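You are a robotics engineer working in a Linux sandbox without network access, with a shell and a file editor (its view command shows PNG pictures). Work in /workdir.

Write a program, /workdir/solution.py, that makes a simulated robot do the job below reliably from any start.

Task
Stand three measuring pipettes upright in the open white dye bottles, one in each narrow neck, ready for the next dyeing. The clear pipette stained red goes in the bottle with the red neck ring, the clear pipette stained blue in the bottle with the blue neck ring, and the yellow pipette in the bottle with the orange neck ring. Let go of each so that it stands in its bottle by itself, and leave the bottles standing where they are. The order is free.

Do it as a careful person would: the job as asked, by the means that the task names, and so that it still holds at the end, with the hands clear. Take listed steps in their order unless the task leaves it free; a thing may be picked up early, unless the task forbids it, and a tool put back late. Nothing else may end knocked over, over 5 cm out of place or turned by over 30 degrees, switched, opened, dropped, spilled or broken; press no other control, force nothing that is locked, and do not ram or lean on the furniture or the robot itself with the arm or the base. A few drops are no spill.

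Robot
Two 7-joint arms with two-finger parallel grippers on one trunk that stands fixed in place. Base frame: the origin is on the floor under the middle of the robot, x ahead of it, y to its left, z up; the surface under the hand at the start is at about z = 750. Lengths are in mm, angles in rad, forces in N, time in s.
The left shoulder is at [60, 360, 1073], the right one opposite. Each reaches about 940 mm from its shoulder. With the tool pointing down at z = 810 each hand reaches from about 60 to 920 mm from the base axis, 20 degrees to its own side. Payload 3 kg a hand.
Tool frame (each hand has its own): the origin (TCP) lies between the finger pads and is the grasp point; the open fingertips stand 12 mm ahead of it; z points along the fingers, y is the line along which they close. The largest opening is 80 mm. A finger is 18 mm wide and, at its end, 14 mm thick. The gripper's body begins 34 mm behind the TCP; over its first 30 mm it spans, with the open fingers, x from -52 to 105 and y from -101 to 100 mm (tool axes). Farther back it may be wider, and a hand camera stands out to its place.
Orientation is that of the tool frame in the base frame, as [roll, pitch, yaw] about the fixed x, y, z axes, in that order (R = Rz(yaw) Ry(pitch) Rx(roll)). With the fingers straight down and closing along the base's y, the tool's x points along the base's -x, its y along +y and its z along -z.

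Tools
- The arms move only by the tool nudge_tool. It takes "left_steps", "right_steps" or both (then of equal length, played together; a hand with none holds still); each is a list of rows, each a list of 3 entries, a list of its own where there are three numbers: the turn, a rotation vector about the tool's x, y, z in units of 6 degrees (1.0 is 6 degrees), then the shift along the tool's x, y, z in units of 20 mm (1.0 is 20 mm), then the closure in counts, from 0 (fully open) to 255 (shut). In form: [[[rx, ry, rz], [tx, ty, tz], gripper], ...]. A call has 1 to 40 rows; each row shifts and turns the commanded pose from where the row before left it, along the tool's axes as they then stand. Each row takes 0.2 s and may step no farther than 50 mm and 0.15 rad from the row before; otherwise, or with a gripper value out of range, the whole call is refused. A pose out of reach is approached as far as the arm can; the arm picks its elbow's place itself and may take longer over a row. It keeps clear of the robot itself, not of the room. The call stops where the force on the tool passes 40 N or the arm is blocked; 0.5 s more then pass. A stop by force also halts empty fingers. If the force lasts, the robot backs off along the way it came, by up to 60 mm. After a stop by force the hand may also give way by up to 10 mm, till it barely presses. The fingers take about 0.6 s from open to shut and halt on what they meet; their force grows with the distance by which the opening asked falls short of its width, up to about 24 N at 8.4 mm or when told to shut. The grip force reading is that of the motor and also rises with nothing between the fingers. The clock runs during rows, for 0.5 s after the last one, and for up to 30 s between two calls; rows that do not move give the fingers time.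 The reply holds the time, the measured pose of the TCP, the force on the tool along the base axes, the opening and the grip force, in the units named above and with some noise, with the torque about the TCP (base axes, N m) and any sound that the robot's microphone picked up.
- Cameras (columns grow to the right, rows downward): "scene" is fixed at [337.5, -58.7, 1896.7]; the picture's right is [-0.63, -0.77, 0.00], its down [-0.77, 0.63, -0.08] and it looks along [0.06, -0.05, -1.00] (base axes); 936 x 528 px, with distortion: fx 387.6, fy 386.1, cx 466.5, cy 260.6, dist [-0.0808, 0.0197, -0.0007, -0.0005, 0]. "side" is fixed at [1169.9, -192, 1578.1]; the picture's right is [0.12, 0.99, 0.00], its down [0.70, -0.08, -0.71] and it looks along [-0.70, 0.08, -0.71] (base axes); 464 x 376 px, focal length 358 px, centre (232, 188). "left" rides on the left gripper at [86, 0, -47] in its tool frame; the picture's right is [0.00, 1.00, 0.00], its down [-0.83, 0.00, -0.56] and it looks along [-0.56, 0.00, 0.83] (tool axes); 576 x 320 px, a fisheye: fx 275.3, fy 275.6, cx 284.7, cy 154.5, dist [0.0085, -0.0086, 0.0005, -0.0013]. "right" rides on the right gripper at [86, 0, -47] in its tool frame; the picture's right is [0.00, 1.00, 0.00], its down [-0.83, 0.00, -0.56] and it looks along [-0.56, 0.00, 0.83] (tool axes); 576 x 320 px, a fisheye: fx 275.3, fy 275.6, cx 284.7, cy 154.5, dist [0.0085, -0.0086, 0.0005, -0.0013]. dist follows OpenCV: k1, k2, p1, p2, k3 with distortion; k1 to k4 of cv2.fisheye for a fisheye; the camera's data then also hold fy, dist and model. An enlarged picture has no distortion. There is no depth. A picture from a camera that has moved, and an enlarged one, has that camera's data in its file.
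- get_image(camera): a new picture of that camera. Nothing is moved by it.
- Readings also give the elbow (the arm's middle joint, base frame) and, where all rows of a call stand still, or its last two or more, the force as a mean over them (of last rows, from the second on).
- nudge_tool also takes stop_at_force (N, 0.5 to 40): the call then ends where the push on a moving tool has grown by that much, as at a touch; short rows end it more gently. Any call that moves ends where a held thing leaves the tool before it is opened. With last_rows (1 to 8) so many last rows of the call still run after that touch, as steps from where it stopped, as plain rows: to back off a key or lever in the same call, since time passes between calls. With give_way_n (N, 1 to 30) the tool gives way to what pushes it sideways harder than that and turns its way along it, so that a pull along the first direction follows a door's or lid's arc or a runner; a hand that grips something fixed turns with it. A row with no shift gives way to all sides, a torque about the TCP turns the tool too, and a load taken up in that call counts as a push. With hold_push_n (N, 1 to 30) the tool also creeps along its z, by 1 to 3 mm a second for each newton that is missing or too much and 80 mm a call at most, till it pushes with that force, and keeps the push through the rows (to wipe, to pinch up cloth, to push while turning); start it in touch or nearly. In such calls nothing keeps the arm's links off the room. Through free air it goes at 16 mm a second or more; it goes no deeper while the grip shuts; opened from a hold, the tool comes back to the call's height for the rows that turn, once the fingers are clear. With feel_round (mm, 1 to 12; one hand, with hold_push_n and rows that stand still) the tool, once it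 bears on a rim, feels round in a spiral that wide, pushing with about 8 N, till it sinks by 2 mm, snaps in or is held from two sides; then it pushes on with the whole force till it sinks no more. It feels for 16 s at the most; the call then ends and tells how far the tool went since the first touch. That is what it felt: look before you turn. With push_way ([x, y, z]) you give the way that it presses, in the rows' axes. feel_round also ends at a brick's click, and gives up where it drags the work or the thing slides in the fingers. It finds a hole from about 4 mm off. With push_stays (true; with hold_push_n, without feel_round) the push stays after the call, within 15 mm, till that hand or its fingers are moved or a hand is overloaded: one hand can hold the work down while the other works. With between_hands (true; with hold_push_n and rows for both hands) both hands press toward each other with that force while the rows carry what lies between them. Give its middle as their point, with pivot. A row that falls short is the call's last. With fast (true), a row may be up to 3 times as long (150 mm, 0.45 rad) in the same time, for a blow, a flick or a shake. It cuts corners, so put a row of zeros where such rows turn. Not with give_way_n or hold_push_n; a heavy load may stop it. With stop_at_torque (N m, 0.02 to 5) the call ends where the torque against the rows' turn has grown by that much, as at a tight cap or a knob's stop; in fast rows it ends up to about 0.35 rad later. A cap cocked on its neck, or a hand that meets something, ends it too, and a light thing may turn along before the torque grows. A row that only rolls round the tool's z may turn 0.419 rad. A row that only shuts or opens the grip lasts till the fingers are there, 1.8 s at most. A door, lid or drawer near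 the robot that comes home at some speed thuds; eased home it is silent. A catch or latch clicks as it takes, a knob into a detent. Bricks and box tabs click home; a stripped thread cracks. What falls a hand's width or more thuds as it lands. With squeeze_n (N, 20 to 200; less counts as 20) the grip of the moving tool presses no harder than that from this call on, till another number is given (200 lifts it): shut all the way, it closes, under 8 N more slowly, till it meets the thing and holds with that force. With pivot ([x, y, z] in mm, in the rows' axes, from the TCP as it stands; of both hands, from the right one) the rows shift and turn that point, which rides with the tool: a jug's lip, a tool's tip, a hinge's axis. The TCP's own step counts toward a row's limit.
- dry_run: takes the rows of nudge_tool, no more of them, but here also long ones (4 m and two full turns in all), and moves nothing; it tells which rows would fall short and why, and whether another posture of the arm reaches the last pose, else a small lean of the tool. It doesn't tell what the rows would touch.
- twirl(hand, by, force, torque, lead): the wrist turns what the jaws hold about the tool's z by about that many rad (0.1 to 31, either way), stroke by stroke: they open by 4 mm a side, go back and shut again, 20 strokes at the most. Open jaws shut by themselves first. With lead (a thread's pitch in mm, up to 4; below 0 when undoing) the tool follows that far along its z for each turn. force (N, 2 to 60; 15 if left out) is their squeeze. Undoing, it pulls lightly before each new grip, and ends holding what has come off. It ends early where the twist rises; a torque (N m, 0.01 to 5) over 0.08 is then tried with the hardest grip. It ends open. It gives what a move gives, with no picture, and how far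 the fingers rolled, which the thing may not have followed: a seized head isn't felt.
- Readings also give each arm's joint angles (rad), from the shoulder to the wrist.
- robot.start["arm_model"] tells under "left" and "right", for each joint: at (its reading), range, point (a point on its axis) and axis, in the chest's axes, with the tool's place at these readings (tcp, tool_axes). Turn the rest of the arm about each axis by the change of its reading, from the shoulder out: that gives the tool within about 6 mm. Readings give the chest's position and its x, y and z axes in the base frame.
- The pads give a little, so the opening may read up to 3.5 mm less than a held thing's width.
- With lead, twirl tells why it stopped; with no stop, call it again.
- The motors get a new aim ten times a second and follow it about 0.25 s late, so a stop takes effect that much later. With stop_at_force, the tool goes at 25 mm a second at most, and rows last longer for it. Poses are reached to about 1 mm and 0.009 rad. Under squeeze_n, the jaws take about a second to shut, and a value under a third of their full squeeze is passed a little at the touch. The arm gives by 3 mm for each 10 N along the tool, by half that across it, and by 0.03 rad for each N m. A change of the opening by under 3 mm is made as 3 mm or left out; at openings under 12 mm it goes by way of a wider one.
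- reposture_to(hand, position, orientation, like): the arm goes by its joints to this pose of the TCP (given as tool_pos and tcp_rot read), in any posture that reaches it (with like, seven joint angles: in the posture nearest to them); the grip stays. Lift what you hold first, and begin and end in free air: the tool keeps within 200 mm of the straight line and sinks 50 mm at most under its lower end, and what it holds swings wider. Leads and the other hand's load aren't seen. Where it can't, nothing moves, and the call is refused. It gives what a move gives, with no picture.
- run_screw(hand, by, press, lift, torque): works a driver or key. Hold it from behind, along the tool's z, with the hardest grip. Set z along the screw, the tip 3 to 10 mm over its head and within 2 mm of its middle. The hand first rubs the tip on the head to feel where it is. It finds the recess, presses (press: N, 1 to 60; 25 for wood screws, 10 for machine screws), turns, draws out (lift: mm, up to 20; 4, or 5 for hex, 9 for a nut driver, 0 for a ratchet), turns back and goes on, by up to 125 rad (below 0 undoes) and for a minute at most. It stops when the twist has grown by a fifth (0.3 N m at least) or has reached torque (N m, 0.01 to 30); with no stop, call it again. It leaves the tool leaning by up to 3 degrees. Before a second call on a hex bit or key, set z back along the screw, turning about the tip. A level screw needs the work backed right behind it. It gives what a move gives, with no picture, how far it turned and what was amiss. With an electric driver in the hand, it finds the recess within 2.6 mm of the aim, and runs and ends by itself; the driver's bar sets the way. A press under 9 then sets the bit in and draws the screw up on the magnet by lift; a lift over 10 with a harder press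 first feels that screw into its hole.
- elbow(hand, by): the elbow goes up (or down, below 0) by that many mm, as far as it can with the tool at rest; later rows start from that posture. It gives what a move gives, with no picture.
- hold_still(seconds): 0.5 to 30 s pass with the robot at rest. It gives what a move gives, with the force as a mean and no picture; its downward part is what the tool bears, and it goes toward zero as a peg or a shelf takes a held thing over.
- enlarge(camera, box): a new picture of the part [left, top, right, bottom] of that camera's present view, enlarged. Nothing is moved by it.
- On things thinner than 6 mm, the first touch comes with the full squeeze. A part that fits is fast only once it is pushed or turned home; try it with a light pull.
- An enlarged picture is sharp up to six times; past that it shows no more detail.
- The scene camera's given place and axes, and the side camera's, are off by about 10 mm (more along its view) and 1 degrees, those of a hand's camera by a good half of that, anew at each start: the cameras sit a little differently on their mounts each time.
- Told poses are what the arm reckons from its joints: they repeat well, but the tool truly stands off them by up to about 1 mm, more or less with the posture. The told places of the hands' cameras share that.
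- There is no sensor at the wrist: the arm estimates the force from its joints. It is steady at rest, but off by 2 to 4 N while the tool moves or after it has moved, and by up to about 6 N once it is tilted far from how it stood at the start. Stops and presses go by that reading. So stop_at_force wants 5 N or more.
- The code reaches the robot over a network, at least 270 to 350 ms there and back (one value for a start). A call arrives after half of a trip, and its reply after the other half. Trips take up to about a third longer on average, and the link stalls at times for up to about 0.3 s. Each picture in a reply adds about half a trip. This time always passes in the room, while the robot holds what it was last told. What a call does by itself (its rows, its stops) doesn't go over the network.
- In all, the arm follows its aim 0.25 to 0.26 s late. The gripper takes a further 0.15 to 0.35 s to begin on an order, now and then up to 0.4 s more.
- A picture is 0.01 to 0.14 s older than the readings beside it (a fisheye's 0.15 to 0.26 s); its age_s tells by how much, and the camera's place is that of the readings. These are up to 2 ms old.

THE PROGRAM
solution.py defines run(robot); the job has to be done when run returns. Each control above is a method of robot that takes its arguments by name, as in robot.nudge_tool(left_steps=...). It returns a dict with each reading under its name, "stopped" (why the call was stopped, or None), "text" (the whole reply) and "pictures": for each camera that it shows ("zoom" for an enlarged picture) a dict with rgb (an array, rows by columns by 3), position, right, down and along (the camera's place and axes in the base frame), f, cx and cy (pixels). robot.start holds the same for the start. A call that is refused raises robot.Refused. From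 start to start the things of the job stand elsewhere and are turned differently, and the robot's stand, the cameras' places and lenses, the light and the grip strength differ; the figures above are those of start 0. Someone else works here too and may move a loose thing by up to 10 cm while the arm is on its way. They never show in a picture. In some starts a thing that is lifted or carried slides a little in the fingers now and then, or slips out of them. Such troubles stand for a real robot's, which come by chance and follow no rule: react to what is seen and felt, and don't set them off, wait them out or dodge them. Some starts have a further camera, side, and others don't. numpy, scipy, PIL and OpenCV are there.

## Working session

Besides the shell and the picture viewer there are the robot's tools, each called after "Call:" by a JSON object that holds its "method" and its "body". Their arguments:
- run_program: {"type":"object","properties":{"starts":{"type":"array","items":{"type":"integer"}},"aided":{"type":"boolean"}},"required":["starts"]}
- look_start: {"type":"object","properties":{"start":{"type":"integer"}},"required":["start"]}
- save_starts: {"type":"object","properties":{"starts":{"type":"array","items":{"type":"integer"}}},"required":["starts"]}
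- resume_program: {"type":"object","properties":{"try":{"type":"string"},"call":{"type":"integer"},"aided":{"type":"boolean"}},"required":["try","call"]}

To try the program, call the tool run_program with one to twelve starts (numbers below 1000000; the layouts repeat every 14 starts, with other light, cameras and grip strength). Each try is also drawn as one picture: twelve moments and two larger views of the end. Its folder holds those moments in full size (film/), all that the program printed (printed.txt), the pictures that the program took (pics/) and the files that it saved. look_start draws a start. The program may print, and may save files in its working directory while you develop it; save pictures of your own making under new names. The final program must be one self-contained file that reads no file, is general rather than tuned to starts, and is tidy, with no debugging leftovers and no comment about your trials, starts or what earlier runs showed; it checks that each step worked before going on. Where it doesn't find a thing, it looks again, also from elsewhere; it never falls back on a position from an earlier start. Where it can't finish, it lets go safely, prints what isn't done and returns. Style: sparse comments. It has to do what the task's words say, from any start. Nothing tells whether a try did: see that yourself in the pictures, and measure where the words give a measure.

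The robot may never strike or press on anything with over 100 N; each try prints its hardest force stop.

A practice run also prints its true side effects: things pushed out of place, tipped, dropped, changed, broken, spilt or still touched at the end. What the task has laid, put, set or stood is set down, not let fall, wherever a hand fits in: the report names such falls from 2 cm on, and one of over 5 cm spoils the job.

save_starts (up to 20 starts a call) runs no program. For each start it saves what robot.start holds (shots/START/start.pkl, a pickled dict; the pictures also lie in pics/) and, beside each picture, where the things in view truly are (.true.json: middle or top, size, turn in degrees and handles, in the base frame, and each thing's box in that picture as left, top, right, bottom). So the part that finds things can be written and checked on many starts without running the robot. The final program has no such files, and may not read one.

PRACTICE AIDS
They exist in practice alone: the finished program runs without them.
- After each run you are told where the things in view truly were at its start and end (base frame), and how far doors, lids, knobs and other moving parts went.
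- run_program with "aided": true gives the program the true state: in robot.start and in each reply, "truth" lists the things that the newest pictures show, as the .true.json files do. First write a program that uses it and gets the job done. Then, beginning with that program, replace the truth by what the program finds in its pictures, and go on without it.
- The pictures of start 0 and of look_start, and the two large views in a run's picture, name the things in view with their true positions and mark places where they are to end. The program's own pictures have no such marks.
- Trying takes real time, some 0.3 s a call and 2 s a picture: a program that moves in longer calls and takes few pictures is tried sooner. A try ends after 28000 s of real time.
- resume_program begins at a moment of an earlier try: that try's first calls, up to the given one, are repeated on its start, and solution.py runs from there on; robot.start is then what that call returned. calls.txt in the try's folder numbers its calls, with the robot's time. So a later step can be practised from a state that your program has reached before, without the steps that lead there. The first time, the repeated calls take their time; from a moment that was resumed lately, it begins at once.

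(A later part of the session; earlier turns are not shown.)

Call:
{"method": "run_program", "body": {"starts": [16,20], "aided": true}}

```text
start 16: the program ran to its end; ended at 882 s after 340 calls; force stops 0; side effects: something was spilt; picture: runs/012_start16/film.png
truly, at the start (base frame, mm): red-stained pipette middle [757.0, 2.0, 801.0], turned 154.0 degrees; dye bottle middle [440.0, 100.0, 808.0], turned 90.0 degrees; blue-stained pipette middle [872.0, -185.0, 800.0], turned 93.0 degrees; dye bottle middle [390.0, -50.0, 808.0], turned 90.0 degrees; yellow pipette middle [579.0, 213.0, 755.0], turned -177.0 degrees; dye bottle middle [420.0, 220.0, 808.0], turned 90.0 degrees; spray bottle trigger middle [421.0, 632.0, 975.0], turned to -0.0 degrees (shut 0.0, open 20.0); lid middle [370.0, 500.0, 861.0], turned 84.0 degrees; orange-dotted dough ball middle [605.0, -180.0, 774.0], turned 90.0 degrees; orange-flecked dough ball middle [625.0, -268.0, 774.0], turned 90.0 degrees; blue-patched dough ball middle [672.0, -251.0, 775.0], turned 90.0 degrees; plastic bowl middle [535.0, 300.0, 777.0], turned 90.0 degrees; plastic bowl middle [560.0, -310.0, 780.0], turned 90.0 degrees; split dough ball middle [671.0, -119.0, 774.0], turned 90.0 degrees; plastic bowl middle [525.0, 455.0, 777.0], turned 90.0 degrees; dented dough ball middle [630.0, -379.0, 776.0], turned 90.0 degrees
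truly, at the end (base frame, mm): red-stained pipette middle [442.0, 104.0, 828.0], turned 56.0 degrees; dye bottle middle [440.0, 100.0, 808.0], turned 90.0 degrees; blue-stained pipette middle [391.0, -46.0, 831.0], turned -87.0 degrees; dye bottle middle [390.0, -50.0, 808.0], turned 90.0 degrees; yellow pipette middle [423.0, 220.0, 828.0], turned -25.0 degrees; dye bottle middle [420.0, 220.0, 808.0], turned 90.0 degrees; spray bottle trigger middle [421.0, 632.0, 975.0], turned to -0.0 degrees (shut 0.0, open 20.0); yellow pipette bulb middle [421.0, 217.0, 882.0], slid to -0.0 (shut 0.0, open 6.0); lid middle [370.0, 500.0, 861.0], turned 84.0 degrees
truly, parts that move: spray bottle trigger turns from 0 (shut) to 20 (open) degrees: -0 at the start, -0 to -0 on the way, -0 at the end; red-stained pipette bulb slides from 0 (shut) to 6 (open) mm: -0 at the start, -0 to 6 on the way, -0 at the end; blue-stained pipette bulb slides from 0 (shut) to 6 (open) mm: -0 at the start, -0 to 4.3 on the way, -0 at the end; yellow pipette bulb slides from 0 (shut) to 6 (open) mm: -0 at the start, -0 to -0 on the way, -0 at the end; green pipette bulb slides from 0 (shut) to 6 (open) mm: -0 at the start, -0 to -0 on the way, -0 at the end
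yellow pipette: reposture_to was refused: it found no way there; nothing moved
yellow pipette: reposture_to was refused: it found no way there; nothing moved
yellow pipette: reposture_to was refused: it found no way there; nothing moved
red pipette: the pipette is not in sight
blue pipette: the cameras cannot get round the pipette
blue pipette: the pipette is not in sight
blue pipette: the pipette is not in sight
Not done: the blue pipette is not seen standing in the bottle with the blue ring.

start 20: the program ran to its end; ended at 831 s after 318 calls; force stops 0; side effects: none; picture: runs/012_start20/film.png
truly, at the start (base frame, mm): red-stained pipette middle [757.0, 52.0, 801.0], turned 154.0 degrees; dye bottle middle [440.0, 150.0, 808.0], turned 90.0 degrees; blue-stained pipette middle [872.0, -135.0, 800.0], turned 93.0 degrees; dye bottle middle [390.0, 0.0, 808.0], turned 90.0 degrees; yellow pipette middle [365.0, 161.0, 755.0], turned 111.0 degrees; dye bottle middle [420.0, 270.0, 808.0], turned 90.0 degrees; plastic bowl middle [535.0, 350.0, 777.0], turned 90.0 degrees; yellow pipette bulb middle [342.0, 210.0, 757.0], slid to -0.0 (shut 0.0, open 6.0); lid middle [370.0, 550.0, 861.0], turned 84.0 degrees; orange-dotted dough ball middle [605.0, -130.0, 774.0], turned 90.0 degrees; lid middle [410.0, 440.0, 758.0], turned 90.0 degrees; lid middle [350.0, 410.0, 758.0], turned 90.0 degrees; green pipette middle [637.0, 368.0, 755.0], turned 101.0 degrees; split dough ball middle [671.0, -69.0, 774.0], turned 90.0 degrees; plastic bowl middle [525.0, 505.0, 777.0], turned 90.0 degrees; orange-flecked dough ball middle [625.0, -218.0, 774.0], turned 90.0 degrees
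truly, at the end (base frame, mm): red-stained pipette middle [441.0, 152.0, 828.0], turned -132.0 degrees; dye bottle middle [440.0, 150.0, 808.0], turned 90.0 degrees; blue-stained pipette middle [387.0, 4.0, 830.0], turned -56.0 degrees; dye bottle middle [390.0, 0.0, 808.0], turned 90.0 degrees; yellow pipette middle [419.0, 276.0, 827.0], turned -53.0 degrees; dye bottle middle [420.0, 270.0, 808.0], turned 90.0 degrees; yellow pipette bulb middle [423.0, 265.0, 880.0], slid to -0.0 (shut 0.0, open 6.0); spray bottle trigger middle [421.0, 682.0, 975.0], turned to -0.0 degrees (shut 0.0, open 20.0); lid middle [370.0, 550.0, 861.0], turned 84.0 degrees
truly, parts that move: yellow pipette bulb slides from 0 (shut) to 6 (open) mm: -0 at the start, -0 to 6 on the way, -0 at the end; spray bottle trigger turns from 0 (shut) to 20 (open) degrees: -0 at the start, -0 to -0 on the way, -0 at the end; red-stained pipette bulb slides from 0 (shut) to 6 (open) mm: -0 at the start, -0 to 6 on the way, -0 at the end; blue-stained pipette bulb slides from 0 (shut) to 6 (open) mm: -0 at the start, -0 to 6 on the way, -0 at the end; green pipette bulb slides from 0 (shut) to 6 (open) mm: -0 at the start, -0 to -0 on the way, -0 at the end
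yellow pipette: reposture_to was refused: it found no way there; nothing moved
yellow pipette: reposture_to was refused: it found no way there; nothing moved
yellow pipette: reposture_to was refused: it found no way there; nothing moved
blue pipette: the pipette has moved
blue pipette: the pipette has moved
blue pipette: the pipette is not in sight
blue pipette: the pipette is not in sight
```

```bash
cd /workdir && cut -c1-250 runs/012_start16/notes.txt; ls runs/012_start16 | head -80
```

```text
[ 22   38s] bottles {'blue': [388.3, -49.6, 867.7], 'red': [438.2, 100.5, 866.6], 'orange': [418.1, 221.3, 866.2]}
[ 22   38s] find_rods 6s 10 0.62 [577. 212. 754.] [0.0, 0.0, 1.0] | 0.61 [634. 319. 754.] [0.0, 0.0, 0.0] | 0.55 [755.   1. 799.] [0.91, 0.0, 0.0] | 0.54 [755.   1. 799.] [0.91, 0.0, 0.0] | 0.54 [ 869. -185.  800.] [0.0, 0.92, 0.0]
[ 22   38s] survey done
[ 30   75s] bottles {'orange': [418.2, 221.3, 866.7]}
[ 30   75s] find_rods 3s 4 0.64 [578. 212. 755.] [0.0, 0.0, 1.0] | 0.38 [631. 317. 762.] [0.0, 0.0, 0.0] | 0.31 [768. 311. 746.] [0.0, 0.0, 0.0] | 0.31 [587. 212. 754.] [0.0, 0.0, 1.0]
[ 31   87s] plan_grip 0s left u=-28 a=120 flip=-1 roll=-0 open=34 cost 2.08 [606.  213.2 765.6] 0.64 m=[577.5 211.7 754.6] a=[-0.998, -0.051, 0.04]
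[ 32   90s]   grip left 34.0 33.7
[ 34   98s]   slide left True [606.5 213.7 789.7] err [-0.4  0.5  0.1] F [-0.7, 1.1, 0.7]
[ 35   98s] still_there True 0.71 m=[576.4 211.3 753.6] a=[-0.998, -0.051, 0.027]
[ 36  103s]   stopped nudge_tool stopped in row 16 (left hand): the force on the tool changed by as much as was asked; the commanded pose now lies on the row's line, as far along as t
[ 36  103s]   slide left False [605.7 213.4 765.4] err [-0.   0.2  5.8] F [0.7, 0.7, 0.9]
[ 37  104s]   slide left True [605.6 213.8 765.8] err [-0.1  0.4 -0.8] F [-0.7, 0.2, -0.7]
[ 38  107s]   grip left 0 6.5
[ 39  110s]   slide left True [605.1 214.3 906.5] err [-0.9  0.6  0.3] F [-0.7, 0.9, -0.8]
[ 39  110s] pick done yellow
[ 45  122s] fit_load 0.5s left 0.62 m=[17.  -0.5 22.9] a=[0.862, -0.007, 0.507] shift 2.3 w 6.3 base [580.7  37.3 963.9] each [0.65, 0.6]
[ 46  126s]   grip right 40.0 40.0
[ 48  130s]   slide right True [ 549.8  -16.5 1052.4] err [-0.6  0.8  0.3] F [0.1, 0.2, -0.4]
[ 49  130s] stray 0.8 score 0.12
[ 50  133s]   slide right True [ 564.8    7.2 1011.6] err [ 0.4 -0.8  0.3] F [0.4, 1.4, 0.2]
[ 51  137s]   grip right 0 13.0
[ 52  138s]   grip left 34.0 34.4
[ 53  140s]   slide left True [612.2 115.6 953.6] err [-0.   0.3  0.1] F [4.1, -0.8, -2.6]
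[ 54  143s] hand_over done
[ 54  143s]   REFUSED reposture_to it found no way there; nothing moved {'position': [418.48, 221.57, 1020.89], 'like': [0.93, 0.46, 0.11, 1.56, -0.05, 1.13, 0.22]} from [-0.072, -0.562, 0.054, 2.227, 0.028, 1.477, -0.026] [0.56, 0.145, 0.098, 2.217,
[ 54  143s] hover SETBACK reposture_to was refused: it found no way there; nothing moved
[ 54  143s] aim SETBACK reposture_to was refused: it found no way there; nothing moved
[ 54  143s] aim SETBACK reposture_to was refused: it found no way there; nothing moved
[ 54  143s] stand SETBACK reposture_to was refused: it found no way there; nothing moved
[ 54  143s] recover done
[ 54  143s]   REFUSED reposture_to it found no way there; nothing moved {'position': [418.56, 221.44, 1020.89], 'like': [0.94, 0.46, 0.09, 1.56, -0.04, 1.13, 0.57]} from [-0.072, -0.562, 0.054, 2.227, 0.028, 1.477, -0.026] [0.56, 0.145, 0.098, 2.217,
[ 54  143s] hover SETBACK reposture_to was refused: it found no way there; nothing moved
[ 54  143s] aim SETBACK reposture_to was refused: it found no way there; nothing moved
[ 54  143s] aim SETBACK reposture_to was refused: it found no way there; nothing moved
[ 54  143s] stand SETBACK reposture_to was refused: it found no way there; nothing moved
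[ 54  143s] recover done
[ 54  143s]   REFUSED reposture_to it found no way there; nothing moved {'position': [418.6, 221.29, 1020.89], 'like': [0.99, 0.46, 0.04, 1.56, -0.01, 1.12, 0.9]} from [-0.072, -0.562, 0.054, 2.227, 0.028, 1.477, -0.026] [0.56, 0.145, 0.098, 2.217, 0
[ 54  143s] hover SETBACK reposture_to was refused: it found no way there; nothing moved
[ 54  143s] aim SETBACK reposture_to was refused: it found no way there; nothing moved
[ 54  143s] aim SETBACK reposture_to was refused: it found no way there; nothing moved
[ 54  143s] stand SETBACK reposture_to was refused: it found no way there; nothing moved
[ 54  143s] recover done
[ 56  154s]   slide right True [631.6 182.7 812.5] err [-0.1 -0.4 -0.4] F [0.5, -0.4, -2.0]
[ 57  156s]   grip right 30.0 30.1
[ 58  158s]   slide right True [631.4 182.4 953.2] err [-0.1 -0.2  0.7] F [-0.1, -0.2, -4.4]
[ 58  158s] put_down done yellow
[ 61  165s]   grip left 80.0 79.9
[ 69  182s] bottles {}
[ 69  182s] find_rods 3s 4 0.67 [755.   1. 801.] [0.99, 0.0, 0.0] | 0.59 [651. 227. 756.] [0.0, 0.0, 1.0] | 0.51 [ 870. -185.  799.] [0.0, 0.63, 0.0] | 0.27 [ 715. -112.  768.] [0.0, -0.0, 0.0] | 0.25 [ 735. -131.  773.] [0.0, 0.0, 0.0]
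[ 71  198s] plan_grip 3s left u=56 a=45 flip=-1 roll=-0 open=34 cost 0.00 [709.5  23.5 823.4] 0.67 m=[7.554e+02 7.000e-01 8.009e+02] a=[-0.82, 0.408, 0.401]
[ 72  204s]   grip left 34.0 34.0
[ 74  212s]   slide left True [717.8  18.6 845.9] err [-0.3 -0.6  0.5] F [3.0, 0.1, 3.1]
[ 75  212s] still_there True 0.26 m=[756.2   1.3 801.5] a=[-0.825, 0.402, 0.396]
[ 76  217s]   slide left True [710.3  24.7 824.2] err [0.8 1.2 0.8] F [2.2, -0.7, 2.5]
[ 77  220s]   grip left 0 6.7
[ 78  222s]   slide left True [709.2  24.9 944.4] err [-0.4  0.1  0.3] F [2.0, -0.6, 0.8]
[ 78  222s] pick done red
[ 81  229s] hover left cost 0.14 fall 0.0 z [-0.61, 0.35, -0.71]
[ 82  231s]   grip right 80.0 79.9
[ 87  240s] fit_load 0.3s left 0.44 m=[-40.4  -2.4  36.7] a=[0.733, 0.01, -0.68] shift 6.4 w 6.7 base [439.4  97.3 963.8] each [0.4, 0.47]
[ 87  240s] bottles {'red': [439.7, 100.7, 865.6]}
[ 88  242s]   slide left True [ 439.8  102.1 1017. ] err [-0.2 -0.5  0.7] F [-1.6, 1.7, -1.8]
[ 88  242s] hover left cost 0.06 fall 0.0 z [-0.64, 0.36, -0.68]
[ 93  250s] fit_load 0.3s left 0.41 m=[-41.   -2.   36.9] a=[0.732, 0.01, -0.681] shift 0.7 w 6.7 base [440.2 100.6 961.6] each [0.4, 0.43]
[ 93  250s] bottles {'red': [440.4, 100.9, 865.1]}
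[ 93  250s] way [   0.1    0.3 -132.5]
[ 93  250s] aim done red
[ 94  253s]   slide left True [ 439.9  102.3 1000. ] err [-0.1 -0.5 -0.3] F [-1.5, 2.4, 0.3]
[ 95  253s] bottle check [-0.   0.4  0. ] 0.56
[ 95  253s] stray 0.0 score 0.37
[ 96  256s]   slide left True [440.2 103.2 954.3] err [0.2 0.4 0. ] F [-0.5, 1.2, 0.6]
[ 97  256s] bottle check [0.  0.5 0. ] 0.54
[ 97  256s] stray 0.8 score 0.25
[ 98  260s]   stopped nudge_tool stopped in row 3 (left hand): the force on the tool changed by as much as was asked; the commanded pose now lies on the row's line, as far along as th
[ 98  260s]   slide left False [439.6 102.4 887.2] err [-0.4 -0.4  2.9] F [-0.6, 2.5, 1.1]
[ 99  263s]   grip left 48.0 48.1
[100  265s]   slide left True [439.9 102.9 956.9] err [ 0.3  0.5 -0.3] F [-1.3, 2.7, -2.9]
[100  265s] stand done red
[110  287s] bottles {}
[110  287s] find_rods 3s 4 0.59 [ 869. -185.  800.] [0.0, 0.74, 0.0] | 0.33 [ 820. -402.  759.] [0.0, 0.0, 0.0] | 0.33 [ 812. -323.  752.] [0.0, 0.18, 0.0] | 0.29 [ 792. -229.  778.] [0.0, -0.1, 0.0] | 0.28 [1109. -198.  753.] [0.0, 0.24, 0.0]
[111  300s] plan_grip 3s right u=56 a=75 flip=1 roll=-24 open=34 cost 1.26 [ 866.1 -129.1  800.2] 0.59 m=[ 869.1 -185.   800.2] a=[-0.053, 0.999, -0.0]
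[112  306s]   grip right 34.0 33.8
[115  316s]   slide right True [ 856.3 -130.   822.5] err [-0.1 -0.4  0.4] F [0.7, 0.6, 1.1]
[116  316s] still_there True 0.51 m=[ 870.4 -182.1  798.6] a=[-0.047, 0.999, -0.015]
[117  320s]   slide right True [ 865.7 -128.6  800.6] err [-0.4  0.5  0.4] F [0.8, 1.2, 1.1]
[118  323s]   grip right 0 9.9
[119  325s]   slide right True [ 866.  -128.8  919.1] err [ 0.4 -0.1 -1. ] F [1.0, 0.7, 0.4]
[119  325s] pick done blue
[121  331s] hover right cost 0.64 fall 0.0 z [-0.97, 0.0, -0.26]
[122  332s]   grip left 80.0 79.9
[127  340s] fit_load 0.3s right 0.40 m=[50.9  1.5 13.6] a=[-0.97, 0.005, -0.245] shift 3.9 w 9.7 base [388.1 -51.5 967.1] each [0.38, 0.41]
[127  340s] bottles {'blue': [389.0, -49.7, 866.1]}
[127  340s] way [   0.5    1.5 -132.1]
[127  340s] aim done blue
[128  343s]   slide right True [388.  -48.1 998.7] err [-0.5  0.6 -0.1] F [-0.2, -1.7, -2.6]
[129  343s] bottle check [ 0.6 -0.3  0. ] 0.57
[129  343s] stray 0.0 score 0.41
[130  347s]   slide right True [388.5 -49.1 953.2] err [ 0.  -0.4  0.4] F [-1.6, -1.3, -0.9]
[131  347s] bottle check [ 0.6 -0.3  0. ] 0.55
[131  347s] stray 0.0 score 0.47
[132  351s]   slide right True [389.1 -48.8 887.5] err [ 0.6 -0.1 -0.2] F [-1.3, -2.3, -1.0]
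[133  353s]   grip right 48.0 47.5
[134  354s]   slide right True [389.1 -48.7 957.5] err [ 0.   0.2 -0.1] F [0.1, -0.9, -3.5]
[135  356s]   slide right True [388.8 -48.5 997.4] err [-0.3  0.2 -0.1] F [-0.1, -1.9, -4.1]
[135  356s] stand done blue
[140  366s] bottles {}
[142  372s]   grip right 80.0 79.6
[146  379s] bottles {}
[151  392s] bottles {'orange': [419.1, 220.9, 867.0]}
[151  392s] fit_standing 0.09 m=[429.7 222.2 831.7] a=[-0.104, -0.193, 0.976]
[156  403s]   go failed right
[156  403s]   go failed right
[163  414s]   go failed left
[163  414s]   go failed left
[165  419s] bottles {'orange': [418.6, 220.5, 866.4], 'blue': [388.5, -50.2, 865.9], 'red': [438.6, 100.7, 867.2]}
[165  419s] find_rods 4s 6 0.62 [634. 319. 754.] [0.0, 0.0, 0.0] | 0.57 [651. 227. 755.] [0.0, 0.0, 1.0] | 0.33 [766. 318. 751.] [0.0, 0.0, 0.0] | 0.32 [640.  77. 782.] [0.0, 0.0, 0.0] | 0.30 [642.  75. 798.] [0.0, 0.0, 0.0]
[165  419s] survey done
[165  419s] locate SETBACK the pipette is not in sight
[165  419s] pick SETBACK the pipette is not in sight
[165  419s] recover done
[169  442s] bottles {'red': [439.4, 100.7, 866.6]}
[169  442s] fit_standing 0.50 m=[442.1 104.8 827.7] a=[0.003, 0.002, 1.0]
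[189  477s]   go failed left
[189  477s] bottles {'blue': [388.6, -49.5, 867.5], 'orange': [418.6, 220.6, 867.4], 'red': [438.4, 100.7, 866.9]}
[189  477s] find_rods 5s 9 0.58 [634. 318. 754.] [0.0, 0.0, 0.0] | 0.54 [651. 227. 754.] [0.0, 0.0, 1.0] | 0.46 [ 825. -401.  778.] [0.0, 0.0, 0.0] | 0.41 [ 822. -328.  780.] [0.0, 0.26, 0.0] | 0.37 [630. 339. 753.] [-0.03, 0.0, 0.0]
[189  477s] survey done
[198  517s] bottles {}
[198  517s] find_rods 3s 4 0.37 [ 813. -325.  761.] [0.0, 0.1, 0.0] | 0.36 [1086. -348.  767.] [0.0, -0.34, 0.0] | 0.36 [ 818. -400.  774.] [0.0, 0.0, 0.0] | 0.35 [ 911. -215.  772.] [0.0, -0.53, 0.0] | 0.32 [ 766. -250.  810.] [0.0, -0.17, 0.0]
[202  530s]   go failed right
[204  537s]   go failed left
[204  537s] locate SETBACK the cameras cannot get round the pipette
[204  537s] pick SETBACK the cameras cannot get round the pipette
[204  537s] recover done
[208  544s] bottles {'blue': [389.1, -49.7, 867.3]}
[208  544s] fit_standing 0.53 m=[389.8 -47.2 830. ] a=[0.007, -0.182, 0.983]
[217  561s] bottles {}
[217  561s] find_rods 3s 4 0.70 [635. 320. 754.] [0.0, 0.0, 0.0] | 0.65 [635. 320. 754.] [0.0, 0.0, 0.0] | 0.65 [651. 227. 754.] [0.0, 0.0, 1.0] | 0.33 [634. 321. 754.] [0.0, 0.0, 0.0] | 0.32 [680. 489. 762.] [0.16, 0.0, 0.0]
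[218  573s] plan_grip 4s left u=56 a=75 flip=-1 roll=-0 open=34 cost 1.03 [631.2 175.  763.4] 0.65 m=[651.  227.1 753.9] a=[-0.355, -0.934, 0.036]
[219  580s]   grip left 34.0 33.8
[221  589s]   slide left True [631.2 176.3 786.9] err [-0.3  0.5 -0.5] F [-0.2, 0.6, 2.7]
[222  589s] still_there True 0.69 m=[651.9 227.2 754. ] a=[-0.354, -0.934, 0.041]
[223  593s]   stopped nudge_tool stopped in row 13 (left hand): the force on the tool changed by as much as was asked; the commanded pose now lies on the row's line, as far along as t
[223  593s]   slide left False [630.9 176.  765.1] err [-0.3  1.2  7.7] F [0.9, 0.6, 2.5]
[224  594s]   slide left True [631.3 176.1 766.4] err [0.4 0.1 0.1] F [-0.1, 1.1, 1.1]
[225  597s]   grip left 0 12.8
[226  599s]   slide left True [630.7 175.6 906.6] err [-0.4 -0.6  0.3] F [0.3, 1.5, -1.5]
[226  599s] pick done yellow
[228  603s] hover left cost 0.40 fall 0.0 z [-0.74, -0.62, -0.26]
[233  612s] fit_load 0.3s left 0.77 m=[-49.6   0.8  21.1] a=[0.967, -0.0, -0.255] shift 2.8 w 12.8 base [417.5 222.  966. ] each [0.81, 0.72]
[233  612s] bottles {'orange': [419.7, 221.5, 865.5]}
[233  612s] way [   2.2   -0.7 -131.9]
[233  612s] aim done orange
[234  614s]   slide left True [425.8 225.4 999.3] err [-0.3 -0.   0.5] F [1.1, 0.6, 0.2]
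[235  614s] bottle check [-0.4 -0.5  0. ] 0.52
[235  614s] stray 0.0 score 0.65
[236  618s]   slide left True [426.2 225.2 952.4] err [ 0.1 -0.2 -0.4] F [1.7, 1.7, -0.9]
[237  618s] bottle check [-0.3 -0.6  0. ] 0.52
[237  618s] stray 0.0 score 0.66
[238  622s]   slide left True [426.4 224.9 887.7] err [ 0.3 -0.5  0.3] F [0.4, 1.9, -0.8]
[239  624s]   grip left 48.0 47.7
[240  625s]   slide left True [426.2 225.3 957.7] err [-0.1  0.4 -0.1] F [2.7, 0.7, -4.1]
[240  625s] stand done yellow
[242  630s]   grip left 80.0 79.7
[247  638s] bottles {'red': [438.3, 100.4, 866.0]}
[247  638s] fit_standing 0.48 m=[440.  102.9 827. ] a=[0.008, 0.017, 1.0]
[252  650s] bottles {}
[257  663s] bottles {'orange': [419.0, 220.9, 866.6]}
[257  663s] fit_standing 0.68 m=[421.5 219.7 828.1] a=[0.024, -0.008, 1.0]
[264  675s]   go failed right
[277  700s] bottles {'blue': [388.7, -49.4, 867.6], 'red': [438.9, 100.9, 867.8], 'orange': [419.2, 220.7, 867.8]}
[277  700s] find_rods 5s 9 0.64 [635. 319. 754.] [0.0, 0.0, 0.0] | 0.39 [681. 488. 765.] [0.1, 0.0, 0.0] | 0.39 [1097.  350.  761.] [0.0, 0.0, 0.0] | 0.34 [1120.  338.  761.] [0.0, 0.0, 0.0] | 0.33 [925. 273. 753.] [0.0, 0.0, 0.0]
[277  700s] survey done
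[277  700s] locate SETBACK the pipette is not in sight
[277  700s] pick SETBACK the pipette is not in sight
[277  700s] recover done
[282  734s] bottles {'blue': [389.1, -49.4, 866.8]}
[282  734s] fit_standing 0.47 m=[389.7 -47.  831. ] a=[0.008, -0.18, 0.984]
[287  746s] bottles {'red': [438.5, 100.2, 866.2]}
[287  746s] fit_standing 0.62 m=[440.1 102.8 828. ] a=[0.005, 0.011, 1.0]
[292  758s] bottles {}
[297  771s] bottles {'orange': [418.9, 220.7, 866.5]}
[297  771s] fit_standing 0.70 m=[421.4 219.9 828.2] a=[0.025, -0.012, 1.0]
[302  781s]   go failed right
[311  799s]   go failed left
[315  807s] bottles {'blue': [388.3, -49.7, 867.7], 'orange': [418.7, 220.8, 866.7], 'red': [438.7, 100.7, 866.9]}
[315  807s] find_rods 5s 8 0.66 [634. 319. 754.] [0.0, 0.0, 0.0] | 0.36 [ 791. -230.  772.] [0.0, -0.16, 0.0] | 0.32 [630. 339. 755.] [-0.04, 0.0, 0.0] | 0.29 [ 711. -113.  777.] [0.0, 0.0, 0.0] | 0.29 [ 569. -444.  774.] [0.0, 0.0, 0.0]
[315  807s] survey done
[315  807s] locate SETBACK the pipette is not in sight
[315  807s] pick SETBACK the pipette is not in sight
[315  807s] recover done
[321  840s] bottles {'blue': [388.7, -49.9, 866.3]}
[321  840s] fit_standing 0.57 m=[389.7 -46.4 830.5] a=[0.004, -0.196, 0.981]
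[326  851s] bottles {'red': [438.7, 100.2, 866.1]}
[326  851s] fit_standing 0.57 m=[439.8 102.6 827.9] a=[0.013, 0.014, 1.0]
[331  863s] bottles {}
[336  876s] bottles {'orange': [418.9, 220.6, 866.6]}
[336  876s] fit_standing 0.69 m=[421.4 219.7 828.1] a=[0.025, -0.01, 1.0]
[337  882s] end
calls.txt
film
film.png
log_022_rods.pkl
log_030_rods.pkl
log_035_there.pkl
log_045_load.pkl
log_049_stray.pkl
log_069_rods.pkl
log_075_there.pkl
log_087_load.pkl
log_093_load.pkl
log_095_stray.pkl
log_097_stray.pkl
log_110_rods.pkl
log_116_there.pkl
log_127_load.pkl
log_129_stray.pkl
log_131_stray.pkl
log_151_standing.pkl
log_165_rods.pkl
log_169_standing.pkl
log_189_rods.pkl
log_198_rods.pkl
log_208_standing.pkl
log_217_rods.pkl
log_222_there.pkl
log_233_load.pkl
log_235_stray.pkl
log_237_stray.pkl
log_247_standing.pkl
log_257_standing.pkl
log_277_rods.pkl
log_282_standing.pkl
log_287_standing.pkl
log_297_standing.pkl
log_315_rods.pkl
log_321_standing.pkl
log_326_standing.pkl
log_336_standing.pkl
notes.txt
pics
printed.txt
solution.py
terr_030.pkl
terr_069.pkl
terr_110.pkl
terr_217.pkl
```

View /workdir/runs/012_start16/film.png

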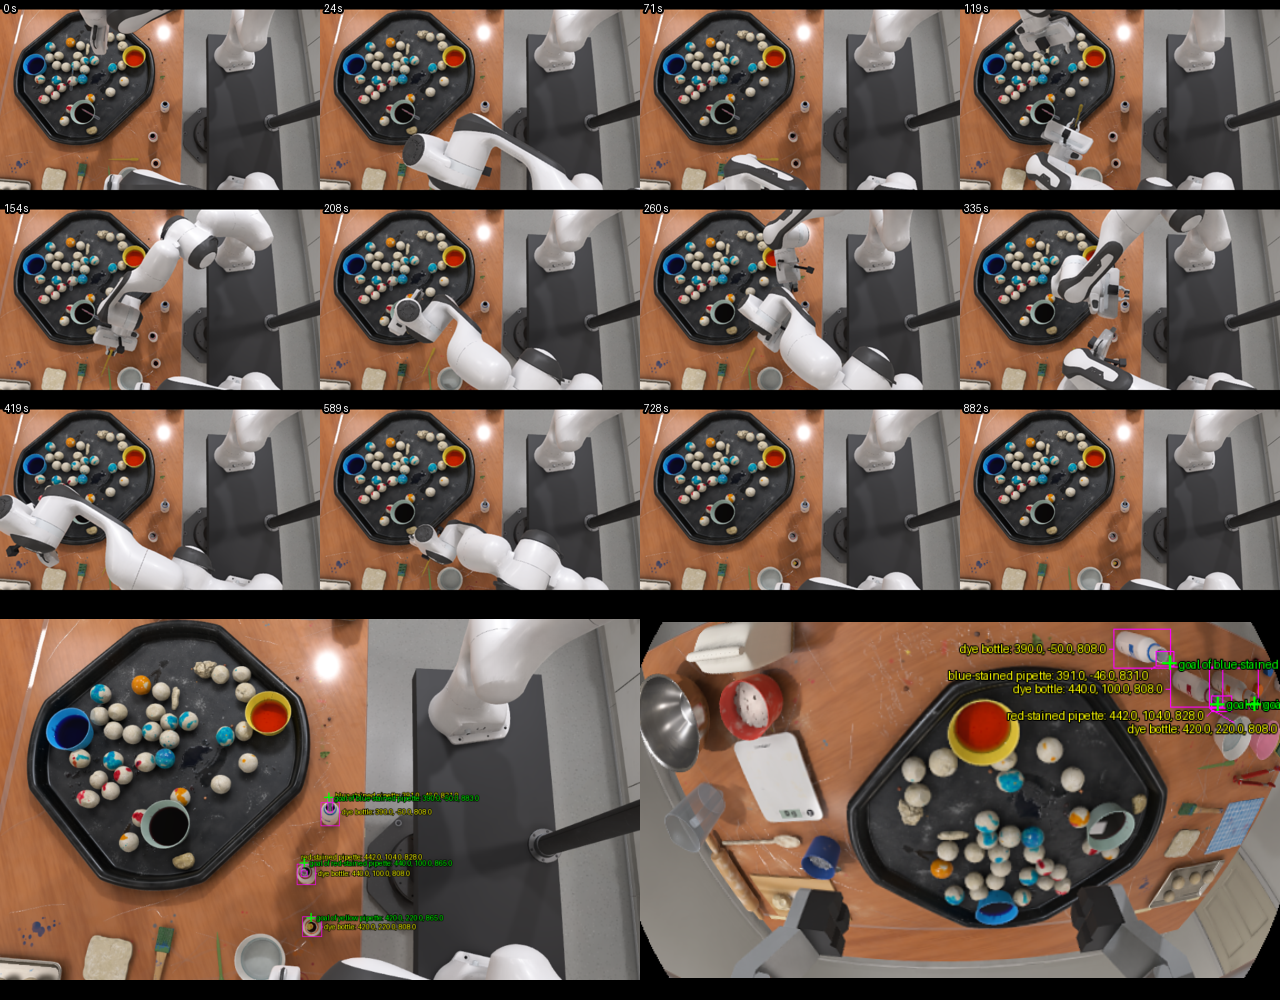

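```bash
cd /workdir && cut -c1-220 runs/012_start20/notes.txt | grep -v "SETBACK reposture" | head -150; head -5 runs/012_start16/calls.txt | cut -c1-300; ls runs/012_start16/film runs/012_start16/pics | head -40
```

```text
[ 22   38s] bottles {'blue': [389.4, -0.1, 868.4], 'red': [439.6, 150.3, 867.7], 'orange': [419.4, 270.8, 867.2]}
[ 22   38s] find_rods 5s 10 0.67 [636. 369. 754.] [0.0, 0.0, 0.0] | 0.64 [363. 161. 755.] [0.0, 0.0, 1.0] | 0.50 [ 869. -135.  803.] [0.0, 0.91, 0.0] | 0.42 [ 831. -352.  772.] [0.0, 0.0, 0.0] | 0.40 [ 824. -277.  779.] 
[ 22   38s] survey done
[ 30   74s] bottles {'orange': [419.8, 270.3, 866.9], 'red': [439.9, 149.8, 867.1]}
[ 30   74s] find_rods 3s 4 0.67 [363. 161. 754.] [0.0, 0.0, 1.0] | 0.28 [363. 162. 754.] [0.0, 0.0, 0.53] | 0.26 [294.  15. 745.] [0.0, 0.0, 0.0] | 0.26 [444. -60. 786.] [0.0, 0.0, 0.0] | 0.25 [364. 160. 754.] [0.0, 0.0,
[ 31   86s] plan_grip 2s right u=56 a=75 flip=-1 roll=4 open=43 cost 3.53 [342.7 213.1 766.3] 0.67 m=[363.4 161.  754.3] a=[-0.355, 0.934, 0.037]
[ 32   91s]   grip right 43.0 42.8
[ 35  103s]   slide right True [341.5 212.2 789.5] err [ 0.5 -0.3 -0.7] F [-0.2, 1.1, -0.2]
[ 36  103s] still_there True 0.60 m=[362.2 161.2 754.4] a=[-0.333, 0.941, 0.064]
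[ 37  107s]   stopped nudge_tool stopped in row 13 (right hand): the force on the tool changed by as much as was asked; the commanded pose now lies on the row's line, as far along as 
[ 37  107s]   slide right False [342.8 212.7 767.4] err [-0.4 -0.5  7.1] F [0.0, 1.8, -0.7]
[ 38  108s]   slide right True [342.8 212.7 768.7] err [0.1 0.  0.1] F [0.0, 1.5, -0.6]
[ 39  112s]   grip right 0 6.5
[ 40  114s]   slide right True [342.8 212.8 909.1] err [0.1 0.3 0.5] F [-0.4, 0.5, -0.5]
[ 40  114s] pick done yellow
[ 41  117s]   REFUSED reposture_to it found no way there; nothing moved {'position': [427.5, 263.86, 1018.87], 'like': [0.57, 0.76, 0.28, 1.4, 1.13, 1.41, 1.04]} from [0.03, -0.562, -0.023, 2.227, -0.01, 1.475, 0.014] [0
[ 41  117s] recover done
[ 41  117s]   REFUSED reposture_to it found no way there; nothing moved {'position': [427.5, 263.86, 1018.87], 'like': [0.57, 0.76, 0.28, 1.4, 1.13, 1.41, 1.04]} from [0.03, -0.562, -0.023, 2.227, -0.01, 1.475, 0.014] [0
[ 41  117s] recover done
[ 41  117s]   REFUSED reposture_to it found no way there; nothing moved {'position': [427.5, 263.86, 1018.87], 'like': [0.57, 0.76, 0.28, 1.4, 1.13, 1.41, 1.04]} from [0.03, -0.562, -0.023, 2.227, -0.01, 1.475, 0.014] [0
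[ 41  117s] recover done
[ 43  127s]   slide right True [566.2 173.5 787.8] err [ 0.1 -1.3  0.5] F [-0.4, 0.4, 1.7]
[ 44  128s]   grip right 30.0 30.3
[ 45  131s]   slide right True [565.8 173.2 907.5] err [-0.2 -0.1  0. ] F [-1.0, -0.2, -0.2]
[ 45  131s] put_down done yellow
[ 46  132s]   grip right 80.0 79.9
[ 50  141s]   go failed right
[ 61  162s]   go failed left
[ 63  166s] bottles {'blue': [388.8, -0.4, 867.8], 'red': [439.1, 149.8, 867.4], 'orange': [419.0, 270.4, 867.0]}
[ 63  166s] find_rods 4s 8 0.69 [635. 368. 754.] [0.0, 0.0, 0.0] | 0.66 [529. 134. 755.] [0.0, 0.0, 1.0] | 0.56 [ 868. -135.  802.] [0.0, 0.84, 0.0] | 0.55 [756.  50. 801.] [0.96, 0.0, 0.0] | 0.37 [ 529. -329.  800.] [0.
[ 63  166s] survey done
[ 71  198s] bottles {}
[ 71  198s] find_rods 3s 4 0.65 [756.  51. 802.] [0.96, 0.0, 0.0] | 0.58 [529. 135. 755.] [0.0, 0.0, 1.0] | 0.48 [ 871. -135.  799.] [0.0, 0.58, 0.0] | 0.30 [714.  15. 806.] [0.0, 0.0, 0.0] | 0.28 [736. -80. 771.] [0.0, 
[ 72  211s] plan_grip 4s left u=56 a=45 flip=-1 roll=-0 open=34 cost 0.00 [710.5  73.4 823.9] 0.65 m=[756.5  50.5 801.5] a=[-0.821, 0.407, 0.399]
[ 73  220s]   grip left 34.0 33.0
[ 75  227s]   slide left True [719.5  70.  845.7] err [ 0.5  0.9 -0.2] F [0.8, 0.3, 1.5]
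[ 76  227s] still_there True 0.26 m=[757.3  50.1 802.7] a=[-0.825, 0.421, 0.378]
[ 77  231s]   slide left True [710.2  72.2 824. ] err [-0.3 -1.2  0.1] F [1.1, 0.0, 1.1]
[ 78  234s]   grip left 0 6.8
[ 79  237s]   slide left True [711.1  72.7 943.3] err [ 0.9 -0.1 -1. ] F [1.1, -1.4, -1.0]
[ 79  237s] pick done red
[ 81  241s] hover left cost 0.13 fall 0.0 z [-0.61, 0.35, -0.71]
[ 86  250s] fit_load 0.3s left 0.47 m=[-34.7  -4.2  35.3] a=[0.747, 0.008, -0.664] shift 9.1 w 6.8 base [436.9 147.2 970.3] each [0.45, 0.48]
[ 86  250s] bottles {'red': [437.8, 149.9, 867.8]}
[ 87  253s]   slide left True [ 443.   151.4 1017.6] err [ 0.5 -0.2 -0. ] F [1.3, -1.1, 2.4]
[ 87  253s] hover left cost 0.94 fall 4.5 z [-0.65, 0.37, -0.66]
[ 92  261s] fit_load 0.3s left 0.43 m=[-35.4  -4.6  35.5] a=[0.755, 0.015, -0.655] shift 1.7 w 6.8 base [438.2 149.1 967.7] each [0.43, 0.43]
[ 92  261s] bottles {'red': [438.1, 149.8, 867.8]}
[ 92  261s] way [  -0.3    0.9 -131.4]
[ 92  261s] aim done red
[ 93  264s]   slide left True [441.5 152.7 998.1] err [-1.   0.4  0.2] F [1.5, -1.0, 3.3]
[ 94  264s] bottle check [-0.3 -0.   0. ] 0.50
[ 94  264s] stray 0.0 score 0.43
[ 95  267s]   slide left True [442.5 152.1 951.4] err [ 0.  -0.2 -0.5] F [-0.3, -0.4, 3.5]
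[ 96  267s] bottle check [-0.3 -0.   0. ] 0.50
[ 96  267s] stray 0.0 score 0.41
[ 97  271s]   slide left True [443.1 151.9 886.6] err [ 0.6 -0.4  0.2] F [1.1, -0.4, 2.6]
[ 98  273s]   grip left 48.0 47.9
[ 99  275s]   slide left True [443.  151.9 956.6] err [-0.1  0.  -0.2] F [1.2, -0.8, 0.8]
[ 99  275s] stand done red
[108  294s] bottles {}
[108  294s] find_rods 3s 4 0.58 [ 870. -135.  801.] [0.0, 0.82, 0.0] | 0.33 [ 821. -352.  762.] [0.0, 0.0, 0.0] | 0.32 [ 814. -270.  763.] [0.01, 0.12, 0.0] | 0.30 [ 829. -210.  776.] [0.0, -0.71, 0.0] | 0.29 [916. -55. 
[109  307s] plan_grip 3s right u=56 a=90 flip=1 roll=-24 open=34 cost 0.26 [866.9 -78.7 801.3] 0.58 m=[ 870.  -134.6  801.4] a=[-0.055, 0.998, -0.002]
[110  314s]   grip right 34.0 33.7
[113  323s]   slide right True [856.5 -79.2 824.1] err [-0.7 -0.   0.9] F [0.2, -0.5, 0.0]
[114  323s] still_there False 0.16 m=[ 873.9 -125.1  794.9] a=[-0.051, 0.999, -0.008]
[114  323s] pick SETBACK the pipette has moved
[115  326s]   slide right True [856.7 -79.7 923.3] err [ 0.2 -0.5 -0.8] F [0.2, 0.0, -1.7]
[115  326s] recover done
[116  328s]   grip right 80.0 79.9
[124  343s] bottles {}
[124  343s] find_rods 3s 4 0.61 [ 870. -134.  802.] [0.0, 0.81, 0.0] | 0.35 [ 815. -274.  754.] [0.0, 0.15, 0.0] | 0.35 [ 816. -272.  760.] [0.0, 0.16, 0.0] | 0.35 [ 825. -352.  761.] [0.0, 0.0, 0.0] | 0.27 [986. -47. 77
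[125  356s] plan_grip 3s right u=56 a=90 flip=1 roll=-24 open=34 cost 0.26 [866.9 -78.6 801.5] 0.61 m=[ 870.  -134.5  801.7] a=[-0.056, 0.998, -0.003]
[126  364s]   grip right 34.0 33.0
[129  373s]   slide right True [856.1 -79.  823.7] err [-1.   0.   0.2] F [1.3, 0.1, -1.1]
[130  373s] still_there False 0.21 m=[ 873.2 -126.5  796.9] a=[-0.038, 0.998, -0.04]
[130  373s] pick SETBACK the pipette has moved
[131  376s]   slide right True [856.6 -79.4 923.4] err [ 0.5 -0.4 -0.3] F [0.4, -0.8, -0.9]
[131  376s] recover done
[132  378s]   grip right 80.0 79.6
[140  391s] bottles {}
[140  391s] find_rods 3s 4 0.52 [ 870. -135.  801.] [0.0, 0.8, 0.0] | 0.34 [ 816. -274.  759.] [0.0, 0.25, 0.0] | 0.31 [920. -56. 783.] [-0.22, 0.0, 0.0] | 0.30 [ 817. -344.  739.] [0.0, 0.0, 0.0] | 0.29 [ 608. -198.  77
[141  405s] plan_grip 3s right u=56 a=90 flip=-1 roll=24 open=34 cost 0.82 [865.  -78.8 806.4] 0.52 m=[ 870.3 -134.6  801.5] a=[-0.055, 0.999, -0.001]
[142  413s]   grip right 34.0 33.3
[144  421s]   slide right True [854.6 -79.7 827.8] err [-0.7 -0.3 -0.6] F [-0.1, -0.4, -0.6]
[145  421s] still_there True 0.60 m=[ 870.9 -135.8  799.5] a=[-0.068, 0.997, 0.025]
[146  425s]   slide right True [865.8 -79.6 806.3] err [ 0.8 -0.8 -0.1] F [-0.2, -0.1, -1.0]
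[147  428s]   grip right 0 9.9
[148  430s]   slide right True [865.3 -79.3 927.1] err [-0.4  0.1  0.7] F [-0.1, -1.2, -0.8]
[148  430s] pick done blue
[150  435s] hover right cost 1.46 fall 0.0 z [-0.94, 0.34, -0.0]
[151  437s]   grip left 80.0 79.9
[158  450s] fit_load 0.3s right 0.58 m=[-53.2  -3.4   4.9] a=[0.999, 0.03, -0.021] shift 6.3 w 9.5 base [387.8  -4.  966.8] each [0.49, 0.67]
[158  450s] bottles {'blue': [390.2, -0.1, 866.8]}
[159  452s]   slide right True [ 394.4    0.2 1016. ] err [ 0.1 -0.2 -0.1] F [-0.4, -1.2, 2.7]
[159  452s] hover right cost 1.14 fall 0.0 z [-0.95, 0.31, -0.02]
[168  468s] fit_load 0.3s right 0.45 m=[-58.2   1.6   4.9] a=[0.999, 0.041, -0.008] shift 7.7 w 6.5 base [392.    4.8 958. ] each [0.31, 0.58]
[168  468s] bottles {'blue': [390.3, 0.1, 866.7]}
[171  478s] hover right cost 1.19 fall 0.0 z [-0.98, -0.21, -0.01]
[176  485s] fit_load 0.3s right 0.48 m=[-59.9  -3.2   5.4] a=[1.0, 0.003, 0.006] shift 7.9 w 6.5 base [390.7  -4.6 961. ] each [0.38, 0.57]
[176  485s] bottles {'blue': [390.8, -0.1, 866.3]}
[177  488s]   slide right True [ 396.4    4.2 1021.7] err [ 0.5  0.3 -0.5] F [-2.1, -1.4, 1.2]
[177  488s] hover right cost 1.08 fall 0.0 z [-0.98, -0.18, 0.01]
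[183  498s] fit_load 0.3s right 0.56 m=[-57.   -3.3   6. ] a=[1.0, 0.003, 0.003] shift 3.1 w 6.5 base [390.9  -0.4 964.8] each [0.44, 0.67]
[183  498s] bottles {'blue': [390.7, -0.4, 866.8]}
[183  498s] way [  -0.2    0.  -131.6]
[183  498s] aim done blue
[184  500s]   slide right True [ 395.7    3.9 1004.4] err [-0.6 -0.1  0.7] F [-2.0, -2.1, 3.4]
[185  500s] bottle check [-0.1  0.1  0. ] 0.54
[185  500s] stray 0.0 score 0.61
[186  504s]   slide right True [395.9   4.2 957.7] err [-0.4  0.2 -0. ] F [-2.0, -0.6, 3.8]
[187  504s] bottle check [-0.1  0.   0. ] 0.53
[187  504s] stray 0.8 score 0.40
[188  508s]   slide right True [396.6   4.3 889.8] err [ 0.3  0.3 -0.4] F [-1.7, -0.7, 3.2]
[189  510s]   grip right 48.0 48.3
[190  512s]   slide right True [396.6   3.9 959.4] err [ 0.  -0.4 -0.4] F [-2.4, -0.2, 1.7]
[191  513s]   slide right True [396.4   3.9 979.4] err [0.1 0.2 0. ] F [-1.6, -2.1, 2.0]
[191  513s] stand done blue
[196  522s] bottles {'red': [439.7, 150.0, 866.5]}
[196  522s] fit_standing 0.58 m=[441.  151.7 827.9] a=[-0.073, -0.091, 0.993]
[198  528s]   grip right 80.0 79.9
[202  535s] bottles {}
[207  548s] bottles {'orange': [419.7, 269.9, 866.5]}
[207  548s] fit_standing 0.24 m=[433.9 256.8 835.5] a=[-0.207, 0.171, 0.963]
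[223  577s]   go failed left
[227  586s] bottles {'blue': [390.0, -0.9, 869.5], 'red': [439.8, 149.6, 867.8], 'orange': [419.9, 269.9, 868.0]}
[227  586s] find_rods 5s 9 0.62 [530. 134. 755.] [0.0, 0.0, 1.0] | 0.62 [639. 369. 769.] [0.0, 0.0, 0.0] | 0.42 [645. 359. 789.] [0.0, 0.0, 0.0] | 0.41 [ 930. -237.  816.] [0.0, -0.32, 0.0] | 0.35 [632. 388. 750.] [-0.04
[227  586s] survey done
[227  586s] locate SETBACK the pipette is not in sight
[227  586s] pick SETBACK the pipette is not in sight
[227  586s] recover done
[232  620s] bottles {}
[247  646s]   go failed left
[251  655s] bottles {'blue': [389.4, -0.3, 867.4], 'red': [439.8, 149.5, 867.7], 'orange': [419.4, 269.9, 867.2]}
[251  655s] find_rods 5s 9 0.66 [636. 368. 755.] [0.0, 0.0, 0.0] | 0.63 [529. 134. 756.] [0.0, 0.0, 1.0] | 0.44 [ 829. -274.  763.] [0.0, 0.15, 0.0] | 0.40 [ 936. -231.  801.] [0.0, -0.33, 0.0] | 0.39 [ 810. -347.  781.]
[251  655s] survey done
[260  694s] bottles {}
[260  694s] find_rods 3s 4 0.35 [ 690. -417.  781.] [0.0, 0.0, 0.0] | 0.33 [ 812. -277.  773.] [0.0, 0.06, 0.0] | 0.33 [974. -77. 779.] [0.36, -0.88, 0.0] | 0.31 [ 817. -352.  762.] [0.0, 0.0, 0.0] | 0.31 [964. -58. 763.
[260  694s] locate SETBACK the pipette is not in sight
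[260  694s] pick SETBACK the pipette is not in sight
[260  694s] recover done
[264  707s] bottles {'blue': [388.1, 0.3, 866.7]}
[264  707s] fit_standing 0.59 m=[386.8   1.3 829.7] a=[0.094, -0.123, 0.988]
[273  721s] bottles {'red': [439.6, 150.1, 867.4]}
[273  721s] find_rods 3s 4 0.69 [530. 135. 756.] [0.0, 0.0, 1.0] | 0.37 [507. -32. 769.] [0.0, 0.0, 0.0] | 0.23 [643. 128. 783.] [0.0, 0.0, 0.0] | 0.23 [664. 127. 763.] [0.0, 0.0, 0.0]
[274  736s] plan_grip 4s left u=56 a=75 flip=-1 roll=4 open=34 cost 0.96 [573.9 168.3 767.3] 0.69 m=[529.7 134.5 755.9] a=[0.802, 0.597, 0.031]
[275  744s]   grip left 34.0 33.0
[277  754s]   slide left True [571.9 169.2 791.2] err [-0.4 -0.  -0.1] F [-0.4, 1.0, 2.2]
[278  754s] still_there True 0.74 m=[529.8 134.9 755.3] a=[0.801, 0.598, 0.035]
[279  758s]   stopped nudge_tool stopped in row 15 (left hand): the force on the tool changed by as much as was asked; the commanded pose now lies on the row's line, as far along as t
1 1.4 s reposture_to
2 3.2 s reposture_to
3 3.5 s enlarge
4 5.3 s reposture_to
5 5.7 s enlarge
runs/012_start16/film:
00_0s.png
01_24s.png
02_71s.png
03_119s.png
04_154s.png
05_208s.png
06_260s.png
07_335s.png
08_419s.png
09_589s.png
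10_728s.png
11_882s.png

runs/012_start16/pics:
000_left.json
000_left.png
000_right.json
000_right.png
000_scene.json
000_scene.png
000_side.json
000_side.png
003_zoom.json
003_zoom.png
006_zoom.json
006_zoom.png
008_zoom.json
008_zoom.png
011_zoom.json
011_zoom.png
014_zoom.json
014_zoom.png
018_zoom.json
018_zoom.png
020_zoom.json
020_zoom.png
023_zoom.json
023_zoom.png
025_zoom.json
```

```bash
cd /workdir && printf 'def run(robot):\n    robot.hold_still(seconds=2)\n' > solution.py && sed -n '74,80p;97,101p;116,121p;131,136p' runs/012_start16/calls.txt
```

```text
74 212.4 s nudge_tool
75 212.8 s enlarge
76 216.6 s nudge_tool
77 220.0 s nudge_tool
78 222.0 s nudge_tool
79 224.4 s reposture_to
80 226.9 s reposture_to
97 256.2 s enlarge
98 260.4 s nudge_tool
99 262.7 s nudge_tool
100 264.6 s nudge_tool
101 267.3 s reposture_to
116 316.0 s enlarge
117 319.7 s nudge_tool
118 323.3 s nudge_tool
119 325.3 s nudge_tool
120 329.0 s reposture_to
121 330.6 s reposture_to
131 347.0 s enlarge
132 350.7 s nudge_tool
133 352.6 s nudge_tool
134 354.4 s nudge_tool
135 355.8 s nudge_tool
136 360.3 s reposture_to
```

Call:
{"method": "resume_program", "body": {"try": "runs/012_start16", "call": 100, "aided": true}}

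```text
start 16: the program ran to its end; ended at 263 s after 1 calls; force stops 0; side effects: something was spilt; picture: runs/013_start16/film.png
truly, at the start (base frame, mm): red-stained pipette middle [757.0, 2.0, 801.0], turned 154.0 degrees; dye bottle middle [440.0, 100.0, 808.0], turned 90.0 degrees; blue-stained pipette middle [872.0, -185.0, 800.0], turned 93.0 degrees; dye bottle middle [390.0, -50.0, 808.0], turned 90.0 degrees; yellow pipette middle [579.0, 213.0, 755.0], turned -177.0 degrees; dye bottle middle [420.0, 220.0, 808.0], turned 90.0 degrees; spray bottle trigger middle [421.0, 632.0, 975.0], turned to -0.0 degrees (shut 0.0, open 20.0); lid middle [370.0, 500.0, 861.0], turned 84.0 degrees; orange-dotted dough ball middle [605.0, -180.0, 774.0], turned 90.0 degrees; orange-flecked dough ball middle [625.0, -268.0, 774.0], turned 90.0 degrees; blue-patched dough ball middle [672.0, -251.0, 775.0], turned 90.0 degrees; plastic bowl middle [535.0, 300.0, 777.0], turned 90.0 degrees; plastic bowl middle [560.0, -310.0, 780.0], turned 90.0 degrees; split dough ball middle [671.0, -119.0, 774.0], turned 90.0 degrees; plastic bowl middle [525.0, 455.0, 777.0], turned 90.0 degrees; dented dough ball middle [630.0, -379.0, 776.0], turned 90.0 degrees
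truly, at the end (base frame, mm): red-stained pipette middle [442.0, 102.0, 828.0], turned -33.0 degrees; dye bottle middle [440.0, 100.0, 808.0], turned 90.0 degrees; blue-stained pipette middle [872.0, -185.0, 800.0], turned 93.0 degrees; dye bottle middle [390.0, -50.0, 808.0], turned 90.0 degrees; yellow pipette middle [652.0, 229.0, 757.0], turned -110.0 degrees; dye bottle middle [420.0, 220.0, 808.0], turned 90.0 degrees; scrap of dried leaf middle [408.0, -218.0, 752.0], turned 90.0 degrees; orange-dotted dough ball middle [605.0, -180.0, 774.0], turned 90.0 degrees; plastic bowl middle [535.0, 300.0, 777.0], turned 90.0 degrees; split dough ball middle [671.0, -119.0, 774.0], turned 90.0 degrees; plastic bowl middle [560.0, -310.0, 780.0], turned 90.0 degrees; orange-flecked dough ball middle [625.0, -268.0, 774.0], turned 90.0 degrees; dark dried chickpea middle [401.0, -320.0, 754.0], turned 90.0 degrees; lid middle [350.0, 360.0, 758.0], turned 90.0 degrees; blue-patched dough ball middle [672.0, -251.0, 775.0], turned 90.0 degrees; lid middle [410.0, 390.0, 758.0], turned 90.0 degrees
truly, parts that move: spray bottle trigger turns from 0 (shut) to 20 (open) degrees: -0 at the start, -0 to -0 on the way, -0 at the end
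```

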